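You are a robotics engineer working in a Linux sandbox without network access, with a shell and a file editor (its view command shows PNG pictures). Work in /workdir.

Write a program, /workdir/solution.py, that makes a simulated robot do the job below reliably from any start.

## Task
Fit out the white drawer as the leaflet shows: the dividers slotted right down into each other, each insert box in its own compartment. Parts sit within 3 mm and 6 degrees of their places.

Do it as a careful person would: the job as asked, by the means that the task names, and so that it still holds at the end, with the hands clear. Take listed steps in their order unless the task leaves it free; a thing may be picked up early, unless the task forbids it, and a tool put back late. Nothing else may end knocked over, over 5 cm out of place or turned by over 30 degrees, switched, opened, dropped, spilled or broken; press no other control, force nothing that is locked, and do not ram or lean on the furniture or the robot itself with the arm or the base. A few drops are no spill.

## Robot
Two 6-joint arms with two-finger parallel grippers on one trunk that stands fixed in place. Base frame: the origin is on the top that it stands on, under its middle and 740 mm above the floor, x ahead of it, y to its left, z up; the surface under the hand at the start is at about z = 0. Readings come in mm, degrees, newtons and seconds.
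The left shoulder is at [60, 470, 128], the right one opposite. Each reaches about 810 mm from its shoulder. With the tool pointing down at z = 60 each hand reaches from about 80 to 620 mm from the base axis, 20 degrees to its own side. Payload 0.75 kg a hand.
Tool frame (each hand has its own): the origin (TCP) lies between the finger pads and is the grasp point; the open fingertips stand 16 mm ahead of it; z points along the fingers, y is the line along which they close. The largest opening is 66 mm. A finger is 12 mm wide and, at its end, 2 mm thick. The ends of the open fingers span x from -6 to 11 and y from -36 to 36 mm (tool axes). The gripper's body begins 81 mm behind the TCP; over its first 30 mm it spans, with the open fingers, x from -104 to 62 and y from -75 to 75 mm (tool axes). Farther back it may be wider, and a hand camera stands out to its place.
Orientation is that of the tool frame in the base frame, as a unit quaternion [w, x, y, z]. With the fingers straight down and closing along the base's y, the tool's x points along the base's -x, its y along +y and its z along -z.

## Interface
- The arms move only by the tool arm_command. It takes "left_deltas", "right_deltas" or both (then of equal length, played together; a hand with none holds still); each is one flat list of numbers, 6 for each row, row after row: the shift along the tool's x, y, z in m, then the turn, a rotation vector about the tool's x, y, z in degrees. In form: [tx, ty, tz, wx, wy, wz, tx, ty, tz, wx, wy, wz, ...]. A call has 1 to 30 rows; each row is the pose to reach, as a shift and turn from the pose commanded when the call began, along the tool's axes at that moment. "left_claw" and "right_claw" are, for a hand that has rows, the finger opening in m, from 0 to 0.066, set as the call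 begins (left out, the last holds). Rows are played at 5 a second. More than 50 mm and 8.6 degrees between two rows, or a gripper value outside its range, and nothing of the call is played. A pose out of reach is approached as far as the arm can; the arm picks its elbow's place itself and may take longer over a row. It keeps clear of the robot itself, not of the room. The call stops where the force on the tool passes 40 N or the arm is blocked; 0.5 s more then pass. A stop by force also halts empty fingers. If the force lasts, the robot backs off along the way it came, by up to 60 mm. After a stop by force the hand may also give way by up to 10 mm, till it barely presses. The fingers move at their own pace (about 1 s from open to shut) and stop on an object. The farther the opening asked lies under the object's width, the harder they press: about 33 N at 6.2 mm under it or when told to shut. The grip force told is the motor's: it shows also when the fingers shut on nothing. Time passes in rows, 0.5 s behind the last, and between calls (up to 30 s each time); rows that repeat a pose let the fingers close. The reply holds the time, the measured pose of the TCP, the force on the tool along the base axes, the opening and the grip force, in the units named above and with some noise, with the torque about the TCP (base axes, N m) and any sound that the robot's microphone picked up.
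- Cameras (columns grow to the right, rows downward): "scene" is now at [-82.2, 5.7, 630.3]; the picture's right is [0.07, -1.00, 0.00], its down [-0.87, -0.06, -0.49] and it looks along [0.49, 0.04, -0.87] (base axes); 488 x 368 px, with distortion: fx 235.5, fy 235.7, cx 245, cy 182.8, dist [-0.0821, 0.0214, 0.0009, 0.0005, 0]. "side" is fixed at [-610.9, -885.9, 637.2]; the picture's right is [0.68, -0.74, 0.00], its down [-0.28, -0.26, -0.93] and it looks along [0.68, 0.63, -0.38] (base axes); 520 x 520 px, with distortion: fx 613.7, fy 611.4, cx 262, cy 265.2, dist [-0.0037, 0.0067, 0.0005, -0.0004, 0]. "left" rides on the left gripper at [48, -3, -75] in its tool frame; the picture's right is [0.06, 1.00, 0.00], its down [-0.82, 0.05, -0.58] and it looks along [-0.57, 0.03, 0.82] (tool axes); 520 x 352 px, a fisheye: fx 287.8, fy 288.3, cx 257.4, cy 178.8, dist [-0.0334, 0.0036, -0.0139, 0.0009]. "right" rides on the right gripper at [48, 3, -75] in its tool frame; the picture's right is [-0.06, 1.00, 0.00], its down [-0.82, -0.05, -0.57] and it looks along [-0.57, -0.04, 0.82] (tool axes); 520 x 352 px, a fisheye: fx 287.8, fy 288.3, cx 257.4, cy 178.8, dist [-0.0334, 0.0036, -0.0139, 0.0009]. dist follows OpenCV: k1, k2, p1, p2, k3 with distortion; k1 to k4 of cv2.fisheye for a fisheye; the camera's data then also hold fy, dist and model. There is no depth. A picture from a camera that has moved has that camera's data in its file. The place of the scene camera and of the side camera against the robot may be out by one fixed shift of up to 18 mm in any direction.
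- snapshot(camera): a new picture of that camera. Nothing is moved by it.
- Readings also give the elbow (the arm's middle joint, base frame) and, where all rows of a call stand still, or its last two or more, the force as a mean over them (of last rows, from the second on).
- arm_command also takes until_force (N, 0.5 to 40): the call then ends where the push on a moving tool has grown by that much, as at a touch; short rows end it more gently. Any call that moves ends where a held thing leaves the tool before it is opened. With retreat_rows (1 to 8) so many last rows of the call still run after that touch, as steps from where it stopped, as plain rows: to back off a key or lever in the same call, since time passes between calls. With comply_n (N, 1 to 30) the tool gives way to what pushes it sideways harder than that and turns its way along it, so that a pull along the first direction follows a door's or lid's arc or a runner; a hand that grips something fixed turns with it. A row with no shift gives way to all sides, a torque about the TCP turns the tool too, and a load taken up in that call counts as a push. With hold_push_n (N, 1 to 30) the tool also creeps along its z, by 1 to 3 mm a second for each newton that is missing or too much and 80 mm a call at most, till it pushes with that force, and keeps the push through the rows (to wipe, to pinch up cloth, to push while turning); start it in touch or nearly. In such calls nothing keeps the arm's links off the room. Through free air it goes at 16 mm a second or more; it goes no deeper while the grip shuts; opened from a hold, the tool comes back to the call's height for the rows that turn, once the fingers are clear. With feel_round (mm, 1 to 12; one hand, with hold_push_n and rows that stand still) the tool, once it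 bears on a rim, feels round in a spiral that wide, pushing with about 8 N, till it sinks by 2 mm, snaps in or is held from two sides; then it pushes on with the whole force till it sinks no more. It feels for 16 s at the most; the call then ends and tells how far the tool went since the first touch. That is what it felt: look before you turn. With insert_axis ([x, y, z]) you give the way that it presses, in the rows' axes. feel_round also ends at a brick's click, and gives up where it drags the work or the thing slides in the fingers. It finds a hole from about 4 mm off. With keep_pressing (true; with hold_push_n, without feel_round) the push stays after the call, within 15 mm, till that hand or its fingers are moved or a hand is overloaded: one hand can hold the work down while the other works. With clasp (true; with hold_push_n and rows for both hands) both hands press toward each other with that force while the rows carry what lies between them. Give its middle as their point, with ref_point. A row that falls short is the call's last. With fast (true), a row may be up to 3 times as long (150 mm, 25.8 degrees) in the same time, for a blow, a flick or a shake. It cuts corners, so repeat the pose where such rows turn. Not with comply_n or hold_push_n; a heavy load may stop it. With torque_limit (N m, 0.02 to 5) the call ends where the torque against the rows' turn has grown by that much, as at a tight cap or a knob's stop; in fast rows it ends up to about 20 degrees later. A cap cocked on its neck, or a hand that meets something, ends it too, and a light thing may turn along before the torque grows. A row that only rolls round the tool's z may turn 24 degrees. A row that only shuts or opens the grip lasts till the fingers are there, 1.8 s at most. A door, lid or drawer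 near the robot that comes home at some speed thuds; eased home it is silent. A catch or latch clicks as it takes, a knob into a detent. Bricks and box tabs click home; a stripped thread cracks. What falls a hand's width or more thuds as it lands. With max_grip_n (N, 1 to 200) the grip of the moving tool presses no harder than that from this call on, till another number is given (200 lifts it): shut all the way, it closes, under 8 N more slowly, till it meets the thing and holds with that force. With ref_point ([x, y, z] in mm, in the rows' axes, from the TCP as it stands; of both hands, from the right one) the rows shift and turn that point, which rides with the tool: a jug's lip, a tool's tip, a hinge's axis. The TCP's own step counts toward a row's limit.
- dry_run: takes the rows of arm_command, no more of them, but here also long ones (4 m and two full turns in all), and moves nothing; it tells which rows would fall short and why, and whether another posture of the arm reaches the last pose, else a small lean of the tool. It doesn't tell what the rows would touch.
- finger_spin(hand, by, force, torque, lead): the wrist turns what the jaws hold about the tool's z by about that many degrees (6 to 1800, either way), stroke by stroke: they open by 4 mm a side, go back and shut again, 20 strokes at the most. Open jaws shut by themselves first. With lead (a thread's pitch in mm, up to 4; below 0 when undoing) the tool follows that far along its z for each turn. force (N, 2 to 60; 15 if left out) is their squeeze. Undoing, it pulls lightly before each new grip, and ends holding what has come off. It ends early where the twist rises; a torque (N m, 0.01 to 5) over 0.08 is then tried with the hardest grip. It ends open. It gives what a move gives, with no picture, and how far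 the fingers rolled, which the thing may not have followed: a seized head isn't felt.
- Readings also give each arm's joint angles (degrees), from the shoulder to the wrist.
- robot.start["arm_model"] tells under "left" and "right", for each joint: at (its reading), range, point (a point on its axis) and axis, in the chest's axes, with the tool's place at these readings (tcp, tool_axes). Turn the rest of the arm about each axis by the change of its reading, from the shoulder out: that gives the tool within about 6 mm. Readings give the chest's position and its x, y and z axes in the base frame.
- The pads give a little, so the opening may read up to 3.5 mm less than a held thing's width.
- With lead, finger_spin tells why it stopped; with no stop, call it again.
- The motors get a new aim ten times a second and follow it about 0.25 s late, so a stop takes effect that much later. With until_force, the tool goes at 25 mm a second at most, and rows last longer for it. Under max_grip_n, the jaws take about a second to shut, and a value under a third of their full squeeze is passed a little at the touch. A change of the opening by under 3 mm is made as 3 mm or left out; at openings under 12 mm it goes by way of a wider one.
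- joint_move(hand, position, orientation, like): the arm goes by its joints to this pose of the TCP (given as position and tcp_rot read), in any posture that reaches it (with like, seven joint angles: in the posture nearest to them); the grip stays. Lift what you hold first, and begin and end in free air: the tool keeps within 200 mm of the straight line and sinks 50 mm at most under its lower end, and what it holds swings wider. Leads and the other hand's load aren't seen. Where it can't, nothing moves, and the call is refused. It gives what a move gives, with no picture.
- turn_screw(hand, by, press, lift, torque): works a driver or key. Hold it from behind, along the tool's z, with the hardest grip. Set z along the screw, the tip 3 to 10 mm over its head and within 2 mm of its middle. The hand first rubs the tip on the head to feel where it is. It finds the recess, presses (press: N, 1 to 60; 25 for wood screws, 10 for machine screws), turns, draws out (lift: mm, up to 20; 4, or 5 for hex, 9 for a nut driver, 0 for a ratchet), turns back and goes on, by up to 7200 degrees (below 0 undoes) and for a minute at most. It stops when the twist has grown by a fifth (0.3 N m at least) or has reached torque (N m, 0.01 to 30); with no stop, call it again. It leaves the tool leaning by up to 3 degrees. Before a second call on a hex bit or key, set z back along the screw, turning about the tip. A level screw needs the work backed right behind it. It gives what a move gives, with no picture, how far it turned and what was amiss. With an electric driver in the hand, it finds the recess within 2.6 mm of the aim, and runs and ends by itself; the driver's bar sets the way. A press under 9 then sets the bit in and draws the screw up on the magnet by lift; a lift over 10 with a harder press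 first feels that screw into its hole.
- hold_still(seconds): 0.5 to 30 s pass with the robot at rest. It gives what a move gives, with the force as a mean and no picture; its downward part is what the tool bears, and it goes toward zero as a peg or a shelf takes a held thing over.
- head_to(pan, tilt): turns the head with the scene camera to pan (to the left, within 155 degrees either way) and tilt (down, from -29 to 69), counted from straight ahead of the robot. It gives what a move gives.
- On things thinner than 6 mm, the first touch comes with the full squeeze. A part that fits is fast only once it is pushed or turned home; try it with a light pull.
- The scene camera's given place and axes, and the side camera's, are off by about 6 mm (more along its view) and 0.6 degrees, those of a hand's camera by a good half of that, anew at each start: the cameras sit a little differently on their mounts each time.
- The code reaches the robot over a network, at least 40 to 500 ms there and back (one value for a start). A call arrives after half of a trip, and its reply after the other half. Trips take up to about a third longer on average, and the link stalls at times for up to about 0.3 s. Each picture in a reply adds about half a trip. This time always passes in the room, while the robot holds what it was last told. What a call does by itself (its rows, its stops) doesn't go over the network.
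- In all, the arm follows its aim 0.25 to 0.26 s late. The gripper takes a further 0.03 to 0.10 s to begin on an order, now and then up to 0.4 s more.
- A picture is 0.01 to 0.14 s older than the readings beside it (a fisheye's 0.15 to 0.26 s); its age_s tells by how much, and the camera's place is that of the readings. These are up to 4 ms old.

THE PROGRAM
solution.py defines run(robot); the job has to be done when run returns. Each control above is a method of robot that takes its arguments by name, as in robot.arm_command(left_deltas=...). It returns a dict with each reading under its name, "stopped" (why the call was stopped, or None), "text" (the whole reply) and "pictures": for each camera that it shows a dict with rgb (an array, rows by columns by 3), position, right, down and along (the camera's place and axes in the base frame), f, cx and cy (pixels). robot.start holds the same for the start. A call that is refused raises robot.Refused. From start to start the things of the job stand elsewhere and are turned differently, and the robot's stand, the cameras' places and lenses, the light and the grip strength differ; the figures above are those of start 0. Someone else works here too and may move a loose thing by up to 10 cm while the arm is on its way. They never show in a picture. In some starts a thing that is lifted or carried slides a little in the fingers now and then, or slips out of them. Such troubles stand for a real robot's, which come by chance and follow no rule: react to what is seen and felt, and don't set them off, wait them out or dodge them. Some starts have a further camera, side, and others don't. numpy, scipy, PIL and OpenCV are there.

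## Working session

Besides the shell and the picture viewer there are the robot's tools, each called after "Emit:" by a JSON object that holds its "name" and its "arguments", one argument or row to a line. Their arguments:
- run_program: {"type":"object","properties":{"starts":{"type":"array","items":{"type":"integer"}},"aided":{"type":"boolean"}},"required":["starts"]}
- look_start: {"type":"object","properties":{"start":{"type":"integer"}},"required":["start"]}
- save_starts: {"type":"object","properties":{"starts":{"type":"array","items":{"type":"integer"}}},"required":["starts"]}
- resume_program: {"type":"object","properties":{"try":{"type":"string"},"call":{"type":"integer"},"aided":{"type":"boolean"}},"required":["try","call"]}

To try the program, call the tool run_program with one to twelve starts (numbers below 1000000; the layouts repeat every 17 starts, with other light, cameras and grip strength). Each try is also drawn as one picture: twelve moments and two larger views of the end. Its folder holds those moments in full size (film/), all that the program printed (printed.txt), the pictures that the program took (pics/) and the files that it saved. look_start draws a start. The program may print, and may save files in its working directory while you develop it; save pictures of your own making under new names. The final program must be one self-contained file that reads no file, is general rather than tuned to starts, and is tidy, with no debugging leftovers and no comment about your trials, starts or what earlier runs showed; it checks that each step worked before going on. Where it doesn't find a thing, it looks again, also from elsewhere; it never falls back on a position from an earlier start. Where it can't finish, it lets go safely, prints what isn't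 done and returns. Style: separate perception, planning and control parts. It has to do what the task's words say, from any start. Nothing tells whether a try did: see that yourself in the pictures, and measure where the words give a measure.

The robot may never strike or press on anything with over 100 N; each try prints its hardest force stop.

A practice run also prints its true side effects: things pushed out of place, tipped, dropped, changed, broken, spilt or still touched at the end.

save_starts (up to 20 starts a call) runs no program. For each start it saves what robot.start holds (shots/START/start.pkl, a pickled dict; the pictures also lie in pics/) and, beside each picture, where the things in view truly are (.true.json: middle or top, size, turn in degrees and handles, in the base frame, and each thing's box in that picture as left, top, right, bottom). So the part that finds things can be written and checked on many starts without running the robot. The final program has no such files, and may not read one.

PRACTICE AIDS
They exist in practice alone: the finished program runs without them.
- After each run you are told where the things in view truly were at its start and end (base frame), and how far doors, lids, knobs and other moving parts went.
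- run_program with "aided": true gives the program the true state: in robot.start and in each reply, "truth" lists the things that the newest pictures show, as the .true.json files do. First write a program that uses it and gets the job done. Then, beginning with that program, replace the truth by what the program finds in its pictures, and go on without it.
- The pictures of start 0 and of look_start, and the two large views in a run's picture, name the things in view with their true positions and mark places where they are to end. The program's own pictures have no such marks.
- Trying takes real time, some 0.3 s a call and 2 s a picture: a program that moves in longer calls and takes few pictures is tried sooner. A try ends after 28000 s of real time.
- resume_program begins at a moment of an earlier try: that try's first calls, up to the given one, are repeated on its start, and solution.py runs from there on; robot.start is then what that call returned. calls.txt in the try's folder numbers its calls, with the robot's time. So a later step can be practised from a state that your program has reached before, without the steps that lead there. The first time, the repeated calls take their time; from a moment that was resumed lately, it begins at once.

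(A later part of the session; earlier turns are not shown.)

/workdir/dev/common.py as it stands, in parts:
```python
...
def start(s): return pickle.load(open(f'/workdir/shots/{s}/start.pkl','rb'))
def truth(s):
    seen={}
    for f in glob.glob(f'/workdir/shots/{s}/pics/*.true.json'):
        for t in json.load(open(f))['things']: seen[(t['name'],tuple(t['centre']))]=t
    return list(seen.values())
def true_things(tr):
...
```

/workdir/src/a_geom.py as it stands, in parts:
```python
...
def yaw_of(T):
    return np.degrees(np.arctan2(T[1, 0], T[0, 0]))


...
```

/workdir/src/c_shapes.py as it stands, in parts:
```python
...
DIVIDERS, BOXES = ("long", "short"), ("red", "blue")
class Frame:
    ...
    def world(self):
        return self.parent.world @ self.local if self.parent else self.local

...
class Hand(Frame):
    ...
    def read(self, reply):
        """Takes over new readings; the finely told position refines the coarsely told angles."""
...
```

```bash
cd /workdir && cat src/f_survey.py src/g_world.py src/h_plan.py src/i_arm.py src/j_job.py
```

```text
# ======================================================================
# Perception: finding things on the table and reading the leaflet
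# ======================================================================

STANDING = np.array([1, 1, 0.002, 0.002, 0.002, 1])      # what may vary of a thing that stands on a level top
PLAN_CENTRE, PLAN_SCALE = np.array([126.3, 0, 69.7]), 0.514      # the plan from above, on the leaflet
COMPARTMENTS = [(PITCH * (column - 1.5), PITCH * (row - 1)) for row in range(3) for column in range(4)]
# For each kind: how it may stand on the table, and the turns worth trying.
STANCES = {"drawer": ([pose()], range(0, 360, 15)), "leaflet": ([turn(X, -SHEET_LEAN)], range(-135, -44, 15)),
           "long holder": ([pose()], range(0, 180, 15)), "short holder": ([pose()], range(0, 180, 15)),
           "red": ([pose()], range(0, 90, 30)), "blue": ([pose()], range(0, 90, 30))}


def explained(view, things):
    """Mask of the pixels that show known things, but for the leaflet's foot: things may stand before that."""
    pixels = view.coarse(2)[0]
    distance, surface, _ = view.trace(things, pixels)
    low = distance > np.linalg.norm(view.on_level(pixels, 15.0) - view.camera.world[:3, 3], axis=-1)
    mask = np.isfinite(distance) & ~((surface == PAPER) & low)
    return cv2.dilate(cv2.resize(mask.astype(np.uint8), tuple(view.picture.size)), np.ones((3, 3), np.uint8))


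def search_table(belief, view, others, group):
    """Looks all over the table for group[0], with what rides on it, and leaves it at its likeliest place.

    Gives the share of its edges that were found there.
    """
    root, things = group[0], others + group
    postures, yaws = STANCES[root.kind]
    scale, change = 2 if root.kind in BOXES + DIVIDERS else 4, yaws.step / 3
    rest = View(view.picture, view.camera, view.hidden | explained(view, others))

    def slid(spot, seen, drawn, reach, scale):
        x, y, yaw, posture = spot
        root.local = on_table(x, y, yaw) @ postures[posture]
        likeness, shift = seen.match_colours(drawn, group, reach, scale)
        dx, dy, _ = view.on_level(view.project(root.middle) + shift, root.middle[2]) - root.middle
        taken = any(other.contains(root.middle + (dx, dy, 0)) for other in others if other.kind == root.kind)
        return 0.0 if taken else likeness, (x + dx, y + dy, yaw, posture)

    def leading(tries, count):
        kept = []
        for _, new in sorted(tries, reverse=True):
            if all(new[2:] != old[2:] or np.hypot(new[0] - old[0], new[1] - old[1]) > 30 for old in kept[:count]):
                kept.append(new)
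        return kept[:count]

    spots = itertools.product((130, 330, 530), range(-400, 401, 200), yaws, range(len(postures)))
    spots = leading([slid(spot, rest, group, 48, scale) for spot in spots], 12)
    spots = [slid(spot, view, things, 8, scale)[1] for spot in spots]
    spots = leading([slid((x, y, yaw + turned, posture), view, things, 8, scale // 2)
                     for x, y, yaw, posture in spots for turned in (-change, 0, change)], 6)
    start, results = belief.save(), []
    for x, y, yaw, posture in spots:
        belief.restore(start)
        root.local = on_table(x, y, yaw) @ postures[posture]
        belief.reset(root, spread(8, change) * STANDING, inverse(postures[posture]))
        support = belief.fit([view], things, group, (6, 3, 3)).support()
        results.append((support * view.match_colours(things, group, 0, 1)[0], support, belief.save()))
    merit, support, best = max(results, key=lambda result: result[0])
    belief.restore(best)
    return merit, support


def read_plan(view, things, leaflet):
    """The compartments (x, y in the drawer) that the plan gives to each colour, or None if it can't be read."""
    patch = np.array(list(itertools.product((-5, 0, 5), [0], (-5, 0, 5))))
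    centres = PLAN_CENTRE + PLAN_SCALE * np.insert(COMPARTMENTS, 1, 0, axis=1)
    pixels = view.project(apply(leaflet.world, centres[:, None] + patch))
    shown = view.shows(pixels) & (view.trace(things, pixels)[1] == PAPER)
    colours = looks_of(sample(view.picture.rgb, pixels))[..., :2]
    colours -= np.median(colours, (0, 1))
    plan = {}
    for kind, surface in zip(BOXES, (RED, BLUE)):
        share = colours @ LOOKS[surface, :2] / (LOOKS[surface, :2] ** 2).sum()
        votes = ((share > 0.35) & shown).sum(1)
        plan[kind] = [place for place, vote, seen in zip(COMPARTMENTS, votes, shown.sum(1)) if vote > seen / 2]
    return plan if all(len(places) == 2 for places in plan.values()) else None


# ======================================================================
# Perception: the picture of the world that the program keeps
# ======================================================================

class World:
    """The hands, the cameras and the things, with what is known of their places."""

    JOINT_DOUBT = np.radians([0.8, 0.8, 1.2, 3.0, 3.0, 3.0])
    JOINT_DRIFT = np.radians([0.2, 0.35, 0.35, 0.5, 0.5, 0.4])       # over a radian of travel
    SEEN = 0.6        # the share of a thing's edges that has to be found

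    def __init__(self, start):
        self.belief, self.things, self.hands, self.cameras = Belief(), [], {}, {}
        for name in HANDS:
            hand = self.hands[name] = Hand(name, Chain(start["arm_model"][name], np.round(start["chest position"])))
            hand.read(start)
            self.belief.reset(hand, self.JOINT_DOUBT)

    def read(self, reply):
        for hand in self.hands.values():
            before = hand.motors
            hand.read(reply)
            travel = np.linalg.norm(hand.motors - before)
            self.belief.loosen(hand, self.JOINT_DRIFT * (0.03 + min(travel, 1.0)))

    def of_kind(self, *kinds):
        return [thing for thing in self.things if thing.kind in kinds]

    def riders(self, frame):
        return [thing for thing in self.things if thing.rides_on(frame)]

    def balls(self, hand):
        return arm_balls(hand.chain, hand.joints, hand.opening)

    def mount_camera(self, hand, shots):
        """Places a hand's camera from (picture, opening) pairs, the last of them taken just now."""
        given = inverse(hand.chain.forward(hand.motors)) @ shots[-1][0].given
        mount, support = fit_mount(given, shots)
        self.cameras[hand.name] = Frame(mount, hand)
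        return support > self.SEEN

    def view(self, name, picture):
        if name not in self.cameras:
            self.cameras[name] = Frame(picture.given)
            self.belief.reset(self.cameras[name], spread(9, 0.5))
        view = View(picture, self.cameras[name])
        for hand in self.hands.values():
            own = hand.name == name
            view.hidden |= finger_mask(view, hand.world, hand.opening) if own else ball_mask(view, self.balls(hand))
        return view

    def blur(self, view, thing):
        """How many pixels a thing may be off in a view (one standard deviation)."""
        points = np.repeat(apply(thing.world, thing.shape.corners), 2, 0)
        _, _, gain = view.across(points, np.tile(view.camera.world[:3, :2].T, (8, 1)))
        frames = [frame for frame in self.belief.frames if thing.rides_on(frame) or view.camera.rides_on(frame)]
        J = np.hstack([view.slopes(frame, points, gain, [thing] * len(points)) for frame in frames])
        return np.sqrt(np.quantile(((J @ self.belief.doubt(*frames)) * J).sum(1), 0.75))

    def track(self, views, focus):
        """Refines everything from new views and gives the fit; the search is as wide as `focus` is uncertain."""
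        for thing in self.things:
            if thing.parent is None and thing.kind != "leaflet":
                self.belief.loosen(thing, spread(0.15, 0.08) * STANDING)
        blur = max(self.blur(view, focus) for view in views)
        tracked = [focus] + [thing for thing in self.things if thing is not focus and thing.kind != "leaflet"]
        if blur > 7:
            return self.belief.fit(views, self.things, tracked, (14, 10, 4, 3), slide=44)
        return self.belief.fit(views, self.things, tracked, (14, 7, 3, 3) if blur > 2 else (7, 3, 3))


# ======================================================================
# Planning: reach, clearance, grips, look-outs and routes
# ======================================================================

DOWN = turn(Y, 180)                     # the tool, pointing down
FINGERTIPS = pose((3.8, 0, 16.5))       # the middle of the fingers' ends, in the tool frame
LEAST_BEND = np.radians(20)             # of the elbow
OPEN = {"long": 26.0, "short": 26.0, "red": 66.0, "blue": 66.0}
MAST = np.vstack([beads((50, 0, 20), (50, 0, 60), 48, 2), beads((45, 0, 90), (-150, 0, 550), 24, 14)])


def posture(hand, tool, spare=0.0):
    """Joint angles for a tool pose, or None if that leaves less than `spare` degrees to a limit."""
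    chain, joints = hand.chain, hand.chain.solve(tool)
    if joints is None or joints[2] - chain.crook < LEAST_BEND + np.radians(spare):
        return None
    room = (joints - hand.error - chain.limits.T) * [[1], [-1]]
    return joints if room.min() > np.radians(2 + spare) else None


def posture_near(hand, tool):
    """Like posture, but leans the tool as far as it takes to reach the point."""
    outward = unit((tool[:3, 3] - hand.chain.shoulder) * (1, 1, 0))
    for lean in sorted(range(-30, 41, 2), key=abs):
        joints = posture(hand, pose(tool[:3, 3], turn(np.cross(outward, Z), lean)[:3, :3] @ tool[:3, :3]))
        if joints is not None:
            return joints
    return None


def above(T, height):
    return pose(Z * height) @ T


def distance_to(things, balls):
    """The least distance from spheres to things and to the table."""
    least = (balls[:, 2] - balls[:, 3]).min()
    for thing in things:
        centres = apply(inverse(thing.world), balls[:, :3])[:, None]
        outside = np.maximum(np.maximum(thing.shape.low - centres, centres - thing.shape.high), 0)
        least = min(least, (np.sqrt((outside ** 2).sum(-1).min(1)) - balls[:, 3]).min())
    return least


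def distance_between(balls, others):
    return (cdist(balls[:, :3], others[:, :3]) - balls[:, 3:] - others[:, 3]).min()


def outline_balls(thing):
    """Points over a held part, in the tool frame."""
    low, high = thing.shape.extent
    points = list(itertools.product(*[np.linspace(a, b, int((b - a) / 25) + 2) for a, b in zip(low, high)]))
    return np.c_[apply(thing.local, points), np.zeros(len(points))]


def clearance(world, hand, joints):
    """How far an arm in a posture, with what it holds, stays from everything else."""
    held, T = world.riders(hand), hand.chain.forward(joints)
    other, = [arm for arm in world.hands.values() if arm is not hand]
    balls = np.vstack(arm_balls(hand.chain, joints, hand.opening)
                      + [np.c_[apply(T, group[:, :3]), group[:, 3]] for group in map(outline_balls, held)])
    return min(distance_to([thing for thing in world.things if thing not in held], balls),
               distance_between(balls, MAST), distance_between(balls, np.vstack(world.balls(other))) - 15)


def route(world, hand, goal, wanted=30.0):
    """Postures from where the arm is to the goal, with straight joint moves between them; None if there is no way."""
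    start, dice = hand.joints, np.random.default_rng(0)
    ends = [(hand.chain.forward(q)[:3, 3], clearance(world, hand, q)) for q in (start, goal)]

    def free(a, b):
        steps = np.linspace(a, b, int(np.abs((b - a) * (1, 1, 1, 0.6, 0.6, 0.3)).max() / 0.05) + 3)[1:-1]
        for q in dice.permutation(steps):
            point = hand.chain.forward(q)[:3, 3]
            needed = min(wanted, *[room - 4 + 0.15 * np.linalg.norm(point - end) for end, room in ends])
            if clearance(world, hand, q) < needed:
                return False
        return True

    if free(start, goal):
        return [goal]
    for boldness in np.linspace(0.1, 1.0, 150):
        stops = np.linspace(start, goal, 2 + dice.integers(1, 3))[1:-1]
        stops = stops + boldness * dice.normal((0, -0.4, 0, 0, 0, 0), (0.5, 0.4, 0.4, 0, 0.2, 0.6), stops.shape)
        stops = np.clip(stops, *(hand.chain.limits + (0.3, -0.3)).T)
        way = [start, *stops, goal]
        if all(clearance(world, hand, q) > wanted for q in stops) and all(map(free, way, way[1:])):
            return way[1:]
    return None


def grips(kind):
    """Tool poses on an upright part, each with what speaks against it."""
    if kind in BOXES:
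        spots, turns, height, leans = [0.0], (0, 90, 180, 270), BOX_HEIGHT - 13, range(-30, 31, 10)
    else:
        spots = (-81.0, -27.0, 27.0, 81.0) if kind == "long" else (-52.0, 0.0, 52.0)
        turns, height, leans = (0, 180), 23.0, range(-30, 31, 5)
    for spot, yaw, lean in itertools.product(spots, turns, leans):
        grip = turn(Z, yaw) @ pose((spot, 0, height)) @ DOWN @ turn(Y, lean) @ inverse(FINGERTIPS)
        yield grip, (spot / 45) ** 2 + spot / 200 + (lean / 15) ** 2


def plan_transfer(world, parts, seats):
    """The best (hand, part, grip, seat) for bringing one of the parts to one of its seats in the drawer."""
    drawer, = world.of_kind("drawer")
    kind, options = parts[0].kind, []
    twins = [seat @ turn(Z, yaw) for seat in seats for yaw in range(0, 360, 90 if kind in BOXES else 180)]

    def strain(hand, tool, rise, opening, things):
        low, high = posture(hand, tool, 6), posture(hand, above(tool, rise), 6)
        if low is None or high is None:
            return np.inf
        balls = np.vstack(arm_balls(hand.chain, low, opening))
        room = min(distance_to(things, balls), distance_between(balls, MAST))
        stretch = np.degrees(high[2] - hand.chain.crook)
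        return np.inf if room < 1.5 else 3 / room + (25 / stretch) ** 2 + (low[5] / 3) ** 2

    for hand, (grip, cost) in itertools.product(world.hands.values(), grips(kind)):
        takes = [strain(hand, part.world @ grip, 25, OPEN[kind], [t for t in world.things if t is not part]) for part in parts]
        if min(takes) < np.inf:
            slack = 7 if kind in BOXES else 0
            puts = [strain(hand, above(drawer.world @ seat @ grip, slack), 60, OPEN[kind] - 10,
                           [t for t in world.things if t not in parts]) for seat in twins]
            options.append((cost + min(takes) + min(puts), hand, parts[np.argmin(takes)], grip, twins[np.argmin(puts)]))
    best = min(options, key=lambda option: option[0], default=[np.inf])
    return best if best[0] < np.inf else None


def plan_lookout(world, hand, points, busy, along):
    """A posture from which a hand's camera sees the points well while the other arm takes up the spheres `busy`."""
    mount, middle, options = world.cameras[hand.name].local, points.mean(0), []
    for bearing, height, reach, dip in itertools.product(range(0, 360, 15), (30, 42, 54), (220, 260, 300, 360), (3,)):
        camera = (pose(middle) @ turn(Z, bearing) @ turn(X, 90 + height) @ pose(-Z * reach) @ turn(X, -dip))
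        joints = posture(hand, camera @ inverse(mount), 8)
        if joints is not None:
            options.append((reach + 120 * (1 - abs(unit(camera[:2, 2]) @ along[:2])) + abs(height - 42) - dip, joints))
    for _, joints in sorted(options, key=lambda option: option[0]):
        balls = np.vstack(arm_balls(hand.chain, joints, 66))
        if distance_between(balls, np.vstack([busy, MAST])) > 45 and distance_to(world.things, balls) > 35:
            return joints
    return None


def parking(hand):
    side = np.sign(hand.chain.shoulder[1])
    return hand.chain.solve(on_table(250, side * 400, -side * 20, 260) @ DOWN)


# ======================================================================
# Control: moving the arms
# ======================================================================

class Trouble(Exception):
    """A step did not work."""


class Play:
    """Learns how far each joint's motor stays from its aim: a bias, and a lag against the way it moved."""

    JITTER = np.radians([0.1, 0.12, 0.15, 0.15, 0.2, 0.14])

    def __init__(self):
        self.state = np.radians([[0, 0, 0, 0, 0, 0], [0.36, 0.8, 0.45, 0.18, 0.12, 0.3]]).T
        self.covariance = np.tile(np.diag(np.radians([0.5, 0.1]) ** 2), (6, 1, 1))

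    @staticmethod
    def _terms(directions):
        return np.c_[np.ones(6), -directions]

    def lag(self, directions):
        return (self.state * self._terms(directions)).sum(1)

    def variance(self, directions):
        terms = self._terms(directions)
        return np.einsum("ji,jik,jk->j", terms, self.covariance, terms) + self.JITTER ** 2

    def drift(self, travel):
        self.covariance += np.diag((np.radians([0.5, 0.04]) * (0.06 + min(2 * travel, 1))) ** 2)

    def learn(self, directions, lag):
        pull = np.einsum("jik,jk->ji", self.covariance, self._terms(directions))
        gain = pull * (np.abs(directions) / self.variance(directions))[:, None]
        self.state = self.state + gain * (lag - self.lag(directions))[:, None]
        self.covariance = self.covariance - gain[:, :, None] * pull[:, None]


class Arm:
    """Drives one arm so that its hand truly gets to the wanted postures."""

    ROWS = 28         # in one call

    def __init__(self, robot, world, name):
        self.robot, self.world, self.name, self.hand = robot, world, name, world.hands[name]
        self.aim, self.play = self.hand.motors, Play()

    def send(self, aims, claw=None, **options):
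        """Plays one row for each set of joint aims."""
        chain = self.hand.chain
        for first in range(0, len(aims), self.ROWS):
            batch = aims[first:first + self.ROWS]
            rows = np.array([offset(chain.forward(self.aim), chain.forward(aim)) for aim in batch])
            options[self.name + "_deltas"] = np.c_[rows[:, :3] / 1000, np.degrees(rows[:, 3:])].ravel().tolist()
            if claw is not None:
                options[self.name + "_claw"] = claw / 1000
            reply = self.robot.arm_command(**options)
            self.world.read(reply)
            self.aim = batch[-1]
            if reply["stopped"]:
                self.aim = self.hand.motors - self.play.lag(np.zeros(6))
                raise Trouble(reply["stopped"])

    def follow(self, postures, free=True, claw=None):
        """Goes through postures, one a row, leading each joint by its lag. In `free` air the lags are learnt."""
        motors = np.vstack([self.hand.motors, np.array(postures) - self.hand.error])
        aims, mark, directions = [], motors[0], np.zeros(6)
        for row in motors[1:]:
            moves = np.abs(row - mark) > np.radians(0.02)
            mark, directions = np.where(moves, row, mark), np.where(moves, np.sign(row - mark), directions)
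            aims.append(row - self.play.lag(directions))
        self.play.drift(np.linalg.norm(motors[-1] - motors[0]))
        self.send(aims + aims[-1:] * 2, claw)
        if free:
            self.play.learn(directions, self.hand.motors - self.aim)

    def travel(self, goal, claw=None):
        """Goes to a posture on a route clear of everything."""
        stops = None if goal is None else route(self.world, self.hand, goal)
        if stops is None:
            raise Trouble(f"the {self.name} arm finds no clear way")
        postures = [self.hand.joints]
        for stop in stops:
            start = postures[-1]
            poses = [self.hand.chain.forward(q) for q in np.linspace(start, stop, 9)]
            rows = int(8 * (np.max(list(map(gap, poses, poses[1:])), 0) / (28, 5.2)).max()) + 3
            postures += [start + (stop - start) * t * t * (3 - 2 * t) for t in np.linspace(0, 1, rows + 1)[1:]]
        self.follow(postures[1:], claw=claw)

    def trace(self, tools, free=True, claw=None):
        """Goes through tool poses, one a row."""
        postures = [posture_near(self.hand, tool) for tool in tools]
        if any(joints is None for joints in postures):
            raise Trouble(f"out of the {self.name} arm's reach")
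        self.follow(postures, free, claw)

    def glide(self, tool, pace=12.0, free=True, claw=None):
        """Goes straight to a tool pose, by `pace` mm a row."""
        start = self.hand.world
        rows = int(max(np.divide(gap(start, tool), (pace, pace / 3)))) + 2
        self.trace([nudge(start, offset(start, tool) * t) for t in np.linspace(0, 1, rows + 1)[1:]], free, claw)

    def inch(self, point, goal, leeway):
        """A small move of a pose that rides on the hand toward a goal, given the leeway along each of its axes.

        Every joint that moves brings its own scatter, so only those are used that gain more than they spoil.
        """
        rider = inverse(self.hand.world) @ point
        J = np.array([offset(point, nudge(self.hand.world, column * 1e-4) @ rider) for column in self.hand.basis().T])
        J, miss = J.T / 1e-4 / leeway[:, None], offset(point, goal) / leeway
        scatter = {sign: self.play.variance(np.full(6, sign)) * (J ** 2).sum(0) for sign in (-1, 1)}

        def tried(used):
            step = np.linalg.solve((J * used).T @ (J * used) + np.eye(6) / np.radians(6) ** 2, (J * used).T @ miss)
            return ((miss - J @ step) ** 2).sum() + scatter[1] @ (step > 0) + scatter[-1] @ (step < 0), step

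        _, step = min(map(tried, list(itertools.product((0, 1), repeat=6))[1:]), key=lambda option: option[0])
        self.follow([self.hand.joints + step * t for t in (0.5, 1.0)])

    def swing(self, point, rise):
        """The posture in which a pose that rides on the hand is higher by `rise`, by the shoulder alone."""
        radius = np.linalg.norm((point[:3, 3] - self.hand.chain.shoulder)[:2])
        return self.hand.joints - np.eye(6)[1] * rise / radius

    def dip(self, point, depth):
        """Lowers a pose by the shoulder alone, so that the other joints add no scatter."""
        self.follow([self.swing(point, -depth * t) for t in np.linspace(0, 1, int(abs(depth) / 2) + 2)[1:]], free=False)

    def grip(self, opening, rows=5):
        self.send([self.aim] * rows, opening)


# ======================================================================
# The job
# ======================================================================

class Job:
    def __init__(self, robot):
        self.robot, self.world = robot, World(robot.start)
        self.arms = {name: Arm(robot, self.world, name) for name in HANDS}
        self.drawer = None

    def picture(self, camera):
        return Picture(self.robot.snapshot(camera=camera)["pictures"][camera])

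    def look(self, cameras, focus):
        return self.world.track([self.world.view(name, self.picture(name)) for name in cameras], focus)

    def calibrate(self):
        for name, arm in self.arms.items():
            shots = [(Picture(self.robot.start["pictures"][name]), self.robot.start[name + "_width"])]
            arm.grip(14)
            shots.append((self.picture(name), arm.hand.opening))
            self.world.mount_camera(arm.hand, shots)
            arm.travel(parking(arm.hand), claw=66)

    def survey(self):
        world = self.world
        view = world.view("scene", self.picture("scene"))
        for kind in ("drawer", "leaflet", "long holder", "short holder", "red", "red", "blue", "blue"):
            root = Frame(pose(), kind=kind)
            stored = kind.split()[0]
            group = [root] + [Frame(pose((0, y, HOLDER_FLOOR)), root, stored) for y in HOLDER_SLOTS.get(stored, ())]
            search_table(world.belief, view, world.things, group)
            for divider in group[1:]:
                world.belief.reset(divider, spread((1, 0.4, 0.05), (1, 0.05, 0.3)))
            world.things += group
        self.drawer, = world.of_kind("drawer")
        return read_plan(view, world.things, *world.of_kind("leaflet"))

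    def take(self, arm, part, grip):
        hand, world = arm.hand, self.world
        arm.travel(posture_near(hand, above(part.world @ grip, 85)), claw=OPEN[part.kind])
        self.look([arm.name], part)
        for height in (34, 0):
            for _ in range(3):
                arm.glide(above(part.world @ grip, height))
                self.look([arm.name], part)
                if np.all(np.abs(offset(above(part.world @ grip, height), hand.world)) < spread((2.5, 1 + height / 15, 2), 1.5)):
                    break
        arm.grip(0)
        part.attach(hand)
        about = grip @ FINGERTIPS
        pinch = inverse(part.local) @ FINGERTIPS
        miss = offset(about, pinch) * (1, 0, 1, 0, 1, 0)
        part.local = FINGERTIPS @ inverse(nudge(about, miss))
        world.belief.reset(part, spread((1, 0.3, 1), (1.5, 2, 0.5)), about)
        arm.glide(above(hand.world, 30), pace=6, free=False)
        arm.glide(above(hand.world, 60))
        self.look([arm.name], part)

    def watch(self, arm, part, eyes, touched=False):
        slip = spread((0.5, 0.03, 0.5), (0.05, 3, 0.03)) if touched else spread((0.15, 0.03, 0.15), (0.05, 0.2, 0.03))
        self.world.belief.loosen(part, slip, inverse(part.local) @ FINGERTIPS @ pose(-5 * Z))
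        if touched:
            self.world.belief.loosen(self.drawer, spread(0.7, 0.3) * STANDING)
            self.world.belief.loosen(arm.hand, self.world.JOINT_DRIFT * 0.3)
        return self.look(eyes, part)

    def heights(self, part):
        """The lowest and the highest corner of a part's foot over the drawer's floor."""
        foot = part.shape.corners[part.shape.corners[:, 2] == 0]
        z = apply(inverse(self.drawer.world) @ part.world, foot)[:, 2] - FLOOR
        return z.min(), z.max()

    def line_up(self, arm, part, spot, leeway, eyes):
        def miss():
            return np.linalg.norm(offset(self.drawer.world @ spot, part.world) / leeway)

        for n in range(3):
            for k in range(3):
                goal = self.drawer.world @ spot
                if gap(goal, part.world)[0] > 4 or gap(goal, part.world)[1] > 2:
                    arm.glide(goal @ inverse(part.local), 5)
                else:
                    arm.inch(part.world, goal, leeway)
                note('   inch', offset(goal, part.world) * _D6, miss())
                if miss() < 1.3:
                    break
            self.watch(arm, part, eyes)
            if miss() < 1.6 + 0.3 * n:
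                break
        note('lined up', n, k, offset(goal, part.world) * _D6, miss())
```

```bash
cd /workdir && cat dev/b.sh dev/suffix.py dev/x1.py dev/common.py dev/s3.py dev/p1.py dev/mont.py dev/joints.py
```

```text
#!/bin/bash
cd /workdir; cat src/*.py $1 dev/suffix.py > solution.py; python -c "import ast;ast.parse(open('solution.py').read())"


# ---------------------------------------------------------------- dev logging
import pickle as _pk, time as _tm, traceback as _tb, os as _os
np.set_printoptions(suppress=True,precision=2,linewidth=220)
_D6=np.array([1,1,1,57.3,57.3,57.3]); _LOG=[]; _REC=[]; _N={'call':0,'t':0,'truth':None,'look':0}
def note(*a):
    _LOG.append('[%d %.0fs] '%(_N['call'],_N['t'])+' '.join(('%.2f'%x if isinstance(x,(float,np.floating)) else str(x)) for x in a))
def _draw(view,fit,sc=1.2):
    im=np.clip(view.picture.rgb[...,::-1],0,255).astype(np.uint8)
    im=cv2.resize(im,None,fx=sc,fy=sc,interpolation=cv2.INTER_CUBIC)
    cs,_=cv2.findContours(view.hidden,cv2.RETR_LIST,cv2.CHAIN_APPROX_SIMPLE)
    cv2.drawContours(im,[((c+.5)*sc).astype(np.int32) for c in cs],-1,(255,128,0),1)
    o=0
    for p in fit.probes:
        if p.view is view:
            for u,m,c in zip(view.project(p.points) if 0 else p.pixels,fit.matched[o:],p.contrast): cv2.circle(im,tuple((((u+.5)*sc-.5)*16).astype(int)),11,((0,200,0) if m else (0,0,255)) if c else ((200,200,0) if m else (200,0,200)),-1,cv2.LINE_AA,4)
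        o+=len(p.pixels)
    return im
def _state(w):
    fr=list(w.hands.values())+list(w.cameras.values())+w.things
    ix=lambda f:None if f is None else fr.index(f)
    return dict(frames=[dict(local=f.local.copy(),parent=ix(f.parent),kind=f.kind,**({k:getattr(f,k) for k in('motors','error','opening','name')} if isinstance(f,Hand) else {})) for f in fr],cams=list(w.cameras),bf=[ix(f) if f in fr else None for f in w.belief.frames],cov=w.belief.covariance.copy()),fr
_track=World.track
def _tr(self,views,focus,*a,**k):
    st,fr=_state(self); e0={h:x.world.copy() for h,x in self.hands.items()}; l0=focus.local.copy(); t0=_tm.time()
    blur=max(self.blur(v,focus) for v in views)
    f=_track(self,views,focus,*a,**k)
    names=[[n for n,c in self.cameras.items() if c is v.camera][0] for v in views]
    _REC.append(dict(state=st,after=_state(self)[0]['frames'],focus=fr.index(focus),pics=[(n,getattr(v.picture,'number',0)) for n,v in zip(names,views)],truth=_N['truth']))
    note('LOOK',len(_REC)-1,focus.kind,'blur %.1f sup %.2f all %.2f'%(blur,f.support(focus),f.support()),*[n[0]+str(offset(e0[n],self.hands[n].world)*_D6) for n in names if n in HANDS],'f',offset(l0,focus.local)*_D6)
    for n,v in zip(names,views): cv2.imwrite('o%03d_%s.jpg'%(len(_REC)-1,n),_draw(v,f),[1,92])
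    return f
World.track=_tr
_pinit=Picture.__init__
def _pi(self,d): _pinit(self,d); self.number=d.get('number',0)
Picture.__init__=_pi
class _Spy:
    def __init__(s,r): s.r=r; s.start=r.start; s.Refused=r.Refused; s.calls=[]
    def __getattr__(s,n):
        def f(**k):
            r=getattr(s.r,n)(**k); _N['call']+=1; _N['t']=r.get('time_s',_N['t'])
            for p in r.get('pictures',{}).values(): p['number']=_N['call']
            if r.get('truth'): _N['truth']=r['truth']
            s.calls.append((n,k,{a:({c:{x:y for x,y in p.items() if x!='rgb'} for c,p in b.items()} if a=='pictures' else b) for a,b in r.items()}))
            if r.get('stopped') or 'sound' in r: note('STOP/SOUND',r.get('stopped'),r.get('sound'))
            return r
        return f
_run=run
def run(robot):
    spy=_Spy(robot); t0=_tm.time()
    try: _run(spy)
    except Exception:
        note(_tb.format_exc()); print(_tb.format_exc()[-600:])
    note('END real',_tm.time()-t0)
    open('log.txt','w').write('\n'.join(_LOG)+'\n')
    _pk.dump(dict(rec=_REC,calls=spy.calls,start={k:v for k,v in robot.start.items() if k!='pictures'}),open('rec.pkl','wb'))


def run(robot):
    job=Job(robot); w=job.world
    job.calibrate(); plan=job.survey(); note(plan)
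    D=job.drawer
    c,hand,part,grip,seat=plan_transfer(w,w.of_kind('long'),[pose((0,y,FLOOR)) for y in LONG_AT])
    arm=job.arms[hand.name]; oth=[a for a in job.arms.values() if a is not arm][0]
    job.take(arm,part,grip)
    goal=lambda h: above(D.world@seat,h)
    arm.travel(posture_near(hand,goal(75)@inverse(part.local)))
    job.look([arm.name],D)
    busy=np.vstack(w.balls(hand)); busy=np.r_[busy,busy-(0,0,40,0),busy-(0,0,75,0)]
    oth.travel(plan_lookout(w,oth.hand,goal(50)[None,:3,3],busy,goal(0)[:3,0]))
    job.look([oth.name],D)
    both=[arm.name,oth.name]
    def rep(h): note('MISS',h,np.array(job.heights(part)),offset(goal(h),part.world)*_D6,'F',hand.force,'grip',offset(inverse(grip),part.local)*_D6)
    job.watch(arm,part,both,True)
    LEE=spread((.7,.7,1.5),(2,1.2,.25))
    for i in range(8):
        if i: arm.glide(goal(68)@on_table(*np.random.randn(2)*2,np.random.randn())@inverse(part.local),6,False); job.watch(arm,part,both,True)
        if i%2:
            job.line_up(arm,part,above(seat,55),LEE,both)
            k=np.arange(26)
            P=[above(D.world@seat,53-9*j/25)@on_table(1.0*np.sin(j*2*np.pi/11),1.3*np.sin(j*2*np.pi/6.25),.4*np.sin(j*2*np.pi/8.33)) for j in k]
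            arm.trace([p@inverse(part.local) for p in P],False); job.watch(arm,part,both,True); note('wiggle'); rep(44)
        else:
            lean=lambda y,h,a: above(seat,h)@pose((0,y,0))@turn(X,-a)@pose((0,-3,0))
            job.line_up(arm,part,lean(0,55,12),LEE,both)
            K=np.array([(0,55,12),(0,47,12),(5,45,12),(3.5,43,0)])
            P=[D.world@lean(*v) for a,b,n in zip(K,K[1:],(5,6,8)) for v in np.linspace(a,b,n+1)[1:]]
            arm.trace([p@inverse(part.local) for p in P],False); job.watch(arm,part,both,True); note('lean'); rep(43)
    for h in (25,-5):
        arm.glide(goal(h)@inverse(part.local),3,False)
        job.watch(arm,part,both,True); rep(h)
        if offset(goal(h),part.world)[2]>6: break
    else:
        arm.grip(18); part.attach(D); w.belief.reset(part,spread(1,1)); arm.glide(above(hand.world,60)); job.look(both,part); rep(0)
import sys,pickle,glob,json,time
for f in sorted(glob.glob('/workdir/src/*.py')): exec(compile(open(f).read(),f,'exec'))
sys.path.insert(0,'/workdir/dev')
from mont import mont
np.set_printoptions(suppress=True,precision=2,linewidth=200)
def reading(r,h):
    q=r[h+'_tcp_rot']
    return pose(np.array(r[h+'_position'],float), Rotation.from_quat([q[1],q[2],q[3],q[0]]).as_matrix())
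def start(s): return pickle.load(open(f'/workdir/shots/{s}/start.pkl','rb'))
def truth(s):
    seen={}
    for f in glob.glob(f'/workdir/shots/{s}/pics/*.true.json'):
        for t in json.load(open(f))['things']: seen[(t['name'],tuple(t['centre']))]=t
    return list(seen.values())
def true_things(tr):
    out=[]
    for t in tr:
        n=t['name'];x,y,z=t['centre'];T=on_table(x,y,t['yaw'])
        if 'drawer' in n: out.append(Frame(T@pose((0,8,0)),kind='drawer'))
        elif 'divider' in n: out.append(Frame(T@pose((0,0,6)),kind=n.split()[0]))
        elif 'box' in n: out.append(Frame(T,kind=n.split()[0]))
        elif 'leaflet' in n: out.append(Frame(T@pose((0,-94,0))@turn(X,-30),kind='leaflet'))
        elif 'holder' in n: out.append(Frame(T,kind='short holder' if 'wide' in n else 'long holder'))
    for t in out:
        if t.kind in HOLDER_SLOTS:
            H=[o for o in out if o.kind==t.kind+' holder'][0]
            t.attach(H); t.local=pose((0,min(HOLDER_SLOTS[t.kind],key=lambda y:abs(y-t.local[1,3])),6))
    return out
def draw(view,things,fit=None,sc=1.2,crop=None):
    im=np.clip(view.picture.rgb[...,::-1],0,255).astype(np.uint8)
    im=cv2.resize(im,None,fx=sc,fy=sc,interpolation=cv2.INTER_CUBIC)
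    cs,_=cv2.findContours(view.hidden,cv2.RETR_LIST,cv2.CHAIN_APPROX_SIMPLE)
    cv2.drawContours(im,[((c+.5)*sc).astype(np.int32) for c in cs],-1,(255,128,0),1)
    def dot(u,c): cv2.circle(im,tuple((((u+.5)*sc-.5)*16).astype(int)),14,c,-1,cv2.LINE_AA,4)
    if fit is None:
        p=probe_things(view,things,things,3)
        if p:
            for u in p.pixels: dot(u,(255,0,255))
    else:
        o=0
        for p in fit.probes:
            if p.view is view:
                for u,m,c in zip(p.pixels,fit.matched[o:],p.contrast): dot(u,((0,200,0) if m else (0,0,255)) if c else ((200,200,0) if m else (200,0,200)))
            o+=len(p.pixels)
    return im
D6=np.array([1,1,1,57.3,57.3,57.3])
exec(open('/workdir/dev/common.py').read())
ims=[]
def survey(P,hid=None):
    cam=Frame(P.given.copy()); v=View(P,cam)
    if hid: v.hidden=ball_mask(v,hid)
    B=Belief(); B.reset(cam,spread(10,0.7)); things=[]; out=[]
    for kind in ('drawer','leaflet','long holder','short holder','red','red','blue','blue'):
        t0=time.time()
        root=Frame(pose(),kind=kind); g=[root]
        if 'holder' in kind: g+=[Frame(pose((0,y,6)),root,kind.split()[0]) for y in HOLDER_SLOTS[kind.split()[0]]]
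        yaws={'leaflet':range(-135,-44,15),'drawer':range(0,360,15),'red':(0,30,60),'blue':(0,30,60)}.get(kind,range(0,180,15))
        m=search_table(B,v,things,g)
        things+=g; out.append((root,m,time.time()-t0))
    f=B.fit([v],things,things,(3,3))
    print(read_plan(v,things,things[1]))
    return v,things,f,out
def report(s,out,tt):
    L=[]
    for root,m,dt in out:
        c=[t for t in tt if t.kind==root.kind]
        if c:
            t=min(c,key=lambda t:gap(t.world,root.world)[0]); per={'drawer':360,'red':90,'blue':90}.get(root.kind,180)
            L.append('%s %.2f/%.2f %.0f %.0f (%.1fs)'%(root.kind[:2],*m,gap(t.world,root.world)[0],(yaw_of(root.world)-yaw_of(t.world)+per/2)%per-per/2,dt))
        else: L.append('%s %.2f/%.2f (%.1fs)'%(root.kind[:2],*m,dt))
    print(s,' | '.join(L))
if __name__=='__main__':
  for s in (17,20,25,28,30,32):
    log=pickle.load(open(f'runs/005_start{s}/log.pkl','rb'))
    r=log[-1][2]; g=log[0][2]; st=start(s%17)
    hid=sum([arm_balls(Chain(st['arm_model'][h],np.round(st['chest position'])),np.radians(g[h+'_joint angles'])[Chain.JOINTS],66) for h in HANDS],[])
    v,things,f,out=survey(Picture(r['pictures']['scene']),hid)
    report(s,out,true_things(r['truth']))
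    ims.append(draw(v,things,f,1.3))
    lf=[t for t in things if t.kind=='leaflet'][0]
    G=np.stack(np.meshgrid(np.arange(-210,210,.6667),[0.],np.arange(302,0,-.6667)),-1)[0].transpose(1,0,2)
    if s in (17,28,30): ims.append(np.clip(sample(v.picture.rgb,v.project(apply(lf.world,G)),cv2.INTER_CUBIC)[...,::-1],0,255).astype(np.uint8))
  mont(ims,3)
exec(open('/workdir/dev/common.py').read())
SEATS={'long':[pose((0,y,FLOOR)) for y in LONG_AT],'short':[on_table(x,0,90,FLOOR) for x in SHORT_AT],'red':[pose((-81,-54,8)),pose((81,54,8))],'blue':[pose((27,-54,8)),pose((-27,0,8))]}
for s in range(17):
    W=World(start(s)); W.things=true_things(truth(s)); D,=W.of_kind('drawer'); L=[];t0=time.time()
    for kind,seats in SEATS.items():
        seats=list(seats)
        while seats:
            parts=[t for t in W.of_kind(kind) if t.parent is not D]
            if not parts: L.append(kind+' unseen');break
            b=plan_transfer(W,parts,seats)
            if b is None: L.append(kind+' NONE!!!');break
            c,hand,part,grip,seat=b
            part.parent=D;part.local=seat;seats=[x for x in seats if gap(x,seat)[0]>1]
            g=grip@FINGERTIPS
            L.append('%s%s %.1f s%d t%d'%(kind[0],hand.name[0].upper(),c,round(g[:3,3]@unit(g[:3,0]*(1,1,0))),round(np.degrees(np.arcsin(g[2,0])))))
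    print(s,' | '.join(L),round(time.time()-t0,1))
import sys,cv2,numpy as np
def mont(ims,cols=3,scale=1.0,out='/workdir/view/m.png',labels=None):
    ims=[cv2.resize(i,None,fx=scale,fy=scale,interpolation=cv2.INTER_CUBIC if scale>1 else cv2.INTER_AREA) for i in ims]
    H=max(i.shape[0] for i in ims);W=max(i.shape[1] for i in ims)
    rows=(len(ims)+cols-1)//cols
    M=np.zeros((rows*H,cols*W,3),np.uint8)
    for k,i in enumerate(ims):
        i=i.copy()
        if labels: cv2.putText(i,str(labels[k]),(4,16),0,0.5,(0,0,0),3);cv2.putText(i,str(labels[k]),(4,16),0,0.5,(0,255,255),1)
        M[k//cols*H:k//cols*H+i.shape[0],k%cols*W:k%cols*W+i.shape[1]]=i
    cv2.imwrite(out,M)
if __name__=='__main__':
    cols=int(sys.argv[1]);sc=float(sys.argv[2]);fs=sys.argv[3:]
    mont([cv2.imread(f) for f in fs],cols,sc,labels=[f.split('/')[-1][:-4] for f in fs])
exec(open('/workdir/dev/common.py').read())
def history(d,h):
    R=pickle.load(open(d+'/rec.pkl','rb')); st=R['start']
    H=Hand(h,Chain(st['arm_model'][h],np.round(st['chest position']))); H.read(st); aim=H.motors; out=[]
    for i,(n,k,r) in enumerate(R['calls']):
        if n=='arm_command':
            m0=H.motors; H.read(r)
            if h+'_deltas' in k:
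                rows=np.reshape(k[h+'_deltas'],(-1,6)); T=H.chain.forward(aim)
                aims=np.array([H.chain.solve(nudge(T,np.r_[x[:3]*1000,np.radians(x[3:])])) for x in rows])
                out.append(dict(i=i+1,a0=aim,aims=aims,m0=m0,m=H.motors,F=H.force,r=r)); aim=aims[-1]
    return out
if __name__=='__main__':
    f=lambda v:' '.join('%5.2f'%x for x in np.degrees(v))
    for e in history(sys.argv[1],sys.argv[2]):
        if int(sys.argv[3])<=e['i']<=int(sys.argv[4]): print('%3d push'%e['i'],f(e['aims'][-1]-e['m0']),'| moved',f(e['m']-e['m0']),'| left',f(e['aims'][-1]-e['m']))
```

View /workdir/start0/pics/000_scene.png

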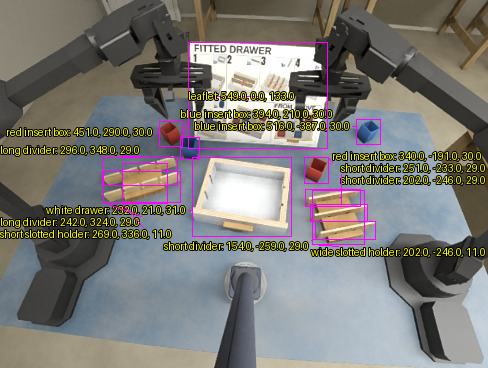

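```bash
cd /workdir && python dev/p1.py; cat > dev/lay.py <<'E'
exec(open('/workdir/dev/common.py').read())
for s in range(17):
    print(s,' | '.join('%s %d,%d,%d'%(t.kind[:1]+t.kind[-1:],*t.world[:2,3],yaw_of(t.world)) for t in sorted(true_things(truth(s)),key=lambda t:t.kind) if t.kind not in DIVIDERS), 'side' in start(s)['pictures'])
E
python dev/lay.py; python dev/s3.py
```

```text
0 lL 1.0 s27 t0 | lL 1.1 s27 t0 | sR 1.1 s0 t0 | sR 1.3 s0 t0 | sR 3.6 s0 t15 | rR 1.1 s0 t0 | rL 1.3 s0 t0 | bL 0.7 s0 t0 | bR 0.9 s0 t0 2.9
1 lL 1.9 s27 t-10 | lL 2.8 s27 t-15 | sR 1.0 s0 t0 | sR 1.1 s0 t0 | sR 1.2 s0 t0 | rR 1.1 s0 t0 | rL 1.4 s0 t0 | bR 0.8 s0 t0 | blue NONE!!! 2.5
2 lL 1.0 s27 t0 | lL 1.1 s27 t0 | sR 1.2 s0 t0 | sR 3.2 s0 t-15 | sL 5.9 s52 t-20 | rL 1.1 s0 t0 | rR 1.4 s0 t0 | bL 0.7 s0 t0 | bR 1.2 s0 t0 2.1
3 lL 1.1 s27 t0 | lL 1.2 s27 t0 | sR 1.1 s0 t0 | sR 1.7 s0 t-5 | short NONE!!! | rL 1.1 s0 t0 | rR 1.2 s0 t0 | bL 1.0 s0 t0 | bR 1.3 s0 t0 2.2
4 lL 1.2 s27 t0 | lL 1.2 s27 t0 | sR 1.7 s0 t-5 | sL 5.3 s52 t-20 | sL 5.4 s52 t-20 | rL 1.2 s0 t0 | rR 2.0 s0 t-10 | bL 0.7 s0 t0 | bR 3.3 s0 t-20 2.1
5 lL 1.2 s27 t0 | lL 1.3 s27 t0 | sR 1.1 s0 t0 | sR 1.4 s0 t0 | sR 3.2 s52 t-5 | rL 1.1 s0 t0 | rR 1.2 s0 t0 | bR 0.8 s0 t0 | bL 0.8 s0 t0 2.6
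6 lL 1.1 s27 t0 | lL 1.3 s27 t0 | sR 0.9 s0 t0 | sR 1.0 s0 t0 | sR 1.0 s0 t0 | rR 1.0 s0 t0 | rL 1.2 s0 t0 | bL 0.8 s0 t0 | bR 0.9 s0 t0 2.8
7 lL 1.0 s27 t0 | lL 1.2 s27 t0 | sR 1.0 s0 t0 | sR 1.1 s0 t0 | sR 2.2 s0 t-10 | rR 1.1 s0 t0 | rL 1.2 s0 t0 | bR 0.8 s0 t0 | bL 1.0 s0 t0 2.3
8 lL 1.2 s27 t0 | lL 1.5 s27 t0 | sR 1.0 s0 t0 | sR 1.1 s0 t0 | sR 1.4 s0 t-5 | rR 1.1 s0 t0 | rL 1.7 s0 t0 | bL 0.6 s0 t0 | bR 0.9 s0 t0 2.9
9 lL 1.2 s27 t0 | lL 1.2 s27 t0 | sR 1.7 s0 t-5 | sL 5.4 s52 t-20 | sL 7.5 s52 t-25 | rL 1.2 s0 t0 | rR 2.0 s0 t-10 | bL 0.7 s0 t0 | bR 2.0 s0 t-10 2.9
10 lL 1.3 s27 t0 | lL 1.6 s27 t-5 | sR 1.0 s0 t0 | sR 1.1 s0 t0 | sR 1.3 s0 t0 | rR 1.1 s0 t0 | rL 1.3 s0 t0 | bR 0.7 s0 t0 | bL 1.3 s0 t-10 3.2
11 lL 1.2 s27 t0 | lL 1.4 s27 t0 | sR 1.6 s0 t-5 | sR 4.4 s52 t-15 | short NONE!!! | rL 1.2 s0 t0 | rR 2.2 s0 t-10 | bL 0.8 s0 t0 | bR 1.7 s0 t-10 2.0
12 lL 1.0 s27 t0 | lL 1.1 s27 t0 | sR 1.0 s0 t0 | sR 1.3 s0 t0 | sR 3.3 s52 t-10 | rL 1.0 s0 t0 | rR 1.2 s0 t0 | bR 0.9 s0 t0 | bL 1.0 s0 t0 2.4
13 lL 1.3 s27 t0 | lL 1.6 s27 t-5 | sR 1.0 s0 t0 | sR 1.0 s0 t0 | sR 1.2 s0 t0 | rL 1.2 s0 t0 | rR 1.4 s0 t0 | bR 0.7 s0 t0 | bL 1.3 s0 t-10 2.5
14 lL 1.2 s27 t0 | lL 1.4 s27 t0 | sR 1.0 s0 t0 | sR 1.1 s0 t0 | sR 1.2 s0 t0 | rR 1.1 s0 t0 | rL 1.3 s0 t0 | bR 1.0 s0 t0 | bL 3.5 s0 t-20 2.7
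15 lL 1.2 s27 t0 | lL 1.5 s27 t-5 | sR 1.0 s0 t0 | sR 1.1 s0 t0 | sR 1.5 s0 t-5 | rR 1.2 s0 t0 | rL 1.3 s0 t0 | bR 0.8 s0 t0 | bL 3.0 s0 t-20 2.4
16 lL 1.1 s27 t0 | lL 1.3 s27 t0 | sR 1.0 s0 t0 | sR 1.0 s0 t0 | sR 1.3 s0 t-5 | rR 1.1 s0 t0 | rL 1.1 s0 t0 | bR 0.7 s0 t0 | bL 0.7 s0 t0 2.4
0 be 516,-387,123 | be 394,210,0 | dr 239,20,-96 | lt 455,0,-90 | lr 269,336,-66 | rd 451,290,143 | rd 340,-191,-115 | sr 202,-246,-75 True
1 be 488,-373,137 | be 409,98,-176 | dr 298,-99,-95 | lt 504,-92,-91 | lr 227,178,-58 | rd 403,313,133 | rd 377,-285,49 | sr 227,-345,-84 True
2 be 340,-206,-160 | be 427,252,157 | dr 283,51,-106 | lt 511,33,-90 | lr 271,362,-70 | rd 461,346,-173 | rd 455,-126,75 | sr 201,-206,-124 True
3 be 479,-281,-38 | be 532,311,-9 | dr 296,34,-99 | lt 439,9,-89 | lr 229,382,-87 | rd 362,256,-55 | rd 352,-171,-76 | sr 208,-220,-94 True
4 be 431,-251,-173 | be 399,279,-110 | dr 307,84,-94 | lt 505,100,-90 | lr 219,373,-109 | rd 406,361,44 | rd 437,-103,58 | sr 278,-176,-67 True
5 be 399,-396,-73 | be 531,313,-164 | dr 296,15,-88 | lt 494,-3,-92 | lr 237,285,-121 | rd 375,299,41 | rd 405,-242,-122 | sr 178,-250,-64 True
6 be 513,-346,-94 | be 411,215,97 | dr 253,-9,-5 | lt 455,-50,-90 | lr 225,238,-55 | rd 364,315,-38 | rd 401,-293,93 | sr 227,-280,-117 True
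7 be 442,-344,13 | be 425,98,176 | dr 287,-2,-91 | lt 507,8,-91 | lr 272,309,-70 | rd 464,280,-163 | rd 398,-216,-79 | sr 172,-264,-117 True
8 be 413,-334,-153 | be 375,245,-128 | dr 278,-4,-174 | lt 508,-13,-89 | lr 270,309,-84 | rd 560,280,-52 | rd 398,-171,-104 | sr 227,-289,-84 True
9 be 470,-259,-135 | be 381,289,-82 | dr 300,87,-89 | lt 505,49,-90 | lr 243,346,-110 | rd 530,378,3 | rd 391,-143,63 | sr 225,-209,-64 True
10 be 381,-441,36 | be 328,166,118 | dr 296,-53,-89 | lt 427,-102,-90 | lr 204,259,-92 | rd 317,272,-93 | rd 349,-309,-91 | sr 177,-296,-67 True
11 be 500,-247,-47 | be 409,295,-87 | dr 375,45,-93 | lt 505,49,-90 | lr 204,324,-106 | rd 446,369,-51 | rd 428,-144,-111 | sr 252,-196,-84 True
12 be 488,-337,-87 | be 407,200,-64 | dr 284,21,93 | lt 462,-6,-91 | lr 253,302,-69 | rd 393,329,108 | rd 355,-223,25 | sr 230,-292,-102 True
13 be 446,-392,-88 | be 399,167,-64 | dr 300,-50,-90 | lt 510,-92,-89 | lr 208,248,-91 | rd 322,292,21 | rd 439,-137,-113 | sr 186,-271,-108 True
14 be 449,-342,160 | be 366,153,66 | dr 267,-47,-88 | lt 439,-64,-94 | lr 187,250,-115 | rd 310,227,1 | rd 373,-237,114 | sr 234,-278,-83 True
15 be 430,-266,82 | be 344,138,-76 | dr 322,-36,88 | lt 455,0,-90 | lr 229,267,-72 | rd 481,274,-86 | rd 350,-227,-86 | sr 138,-274,-96 True
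16 be 385,-361,89 | be 376,181,131 | dr 256,11,4 | lt 457,-70,-89 | lr 212,242,-56 | rd 352,271,164 | rd 337,-277,29 | sr 198,-247,-108 True
{'red': [(-81.0, -54.0), (81.0, 54.0)], 'blue': [(27.0, -54.0), (-27.0, 0.0)]}
17 dr 0.80/0.98 16 1 (3.2s) | le 0.51/0.99 (1.5s) | lo 0.90/0.99 15 0 (1.4s) | sh 0.84/0.95 16 0 (1.3s) | re 0.86/0.96 17 0 (0.6s) | re 0.85/0.96 14 -1 (0.7s) | bl 0.80/0.96 18 1 (0.7s) | bl 0.80/0.96 15 2 (0.7s)
{'red': [(-81.0, -54.0), (81.0, 54.0)], 'blue': [(27.0, -54.0), (-27.0, 0.0)]}
20 dr 0.79/0.99 10 0 (3.6s) | le 0.41/0.99 (2.4s) | lo 0.91/0.99 12 0 (1.5s) | sh 0.88/0.98 9 -0 (1.6s) | re 0.86/0.97 9 -1 (0.7s) | re 0.84/0.97 10 -0 (0.8s) | bl 0.80/0.97 8 2 (0.7s) | bl 0.78/0.95 11 1 (0.8s)
{'red': [(-81.0, -54.0), (81.0, 54.0)], 'blue': [(27.0, -54.0), (-27.0, 0.0)]}
25 dr 0.80/0.98 0 -0 (3.1s) | le 0.59/0.99 (1.4s) | lo 0.89/0.99 2 -1 (1.2s) | sh 0.85/0.99 2 -0 (1.3s) | re 0.84/0.97 2 -1 (0.7s) | re 0.84/0.95 3 -4 (0.7s) | bl 0.79/0.96 4 1 (0.7s) | bl 0.78/0.96 1 -1 (0.9s)
{'red': [(-81.0, -54.0), (81.0, 54.0)], 'blue': [(27.0, -54.0), (-27.0, 0.0)]}
28 dr 0.73/0.98 2 0 (3.3s) | le 0.38/0.96 (1.7s) | lo 0.87/0.96 2 -1 (1.5s) | sh 0.87/0.99 3 0 (2.1s) | re 0.85/0.96 1 1 (1.1s) | re 0.75/0.86 4 -1 (0.8s) | bl 0.84/0.96 3 1 (0.8s) | bl 0.81/0.96 3 1 (0.8s)
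{'red': [(-81.0, -54.0), (81.0, 54.0)], 'blue': [(27.0, -54.0), (-27.0, 0.0)]}
30 dr 0.65/0.97 10 -0 (3.4s) | le 0.63/0.96 (1.6s) | lo 0.87/0.99 7 -0 (1.3s) | sh 0.83/0.97 11 -0 (1.3s) | re 0.83/0.96 6 1 (0.8s) | re 0.81/0.94 13 2 (0.8s) | bl 0.78/0.96 9 -2 (0.8s) | bl 0.76/0.96 15 -1 (0.8s)
{'red': [(-81.0, -54.0), (81.0, 54.0)], 'blue': [(27.0, -54.0), (-27.0, 0.0)]}
32 dr 0.70/0.98 6 0 (3.6s) | le 0.39/0.99 (1.8s) | lo 0.92/0.98 6 0 (1.6s) | sh 0.89/0.99 10 1 (1.8s) | re 0.85/0.96 3 2 (0.7s) | re 0.83/0.97 7 -0 (0.8s) | bl 0.81/0.95 5 -0 (0.8s) | bl 0.77/0.96 4 0 (0.8s)
```

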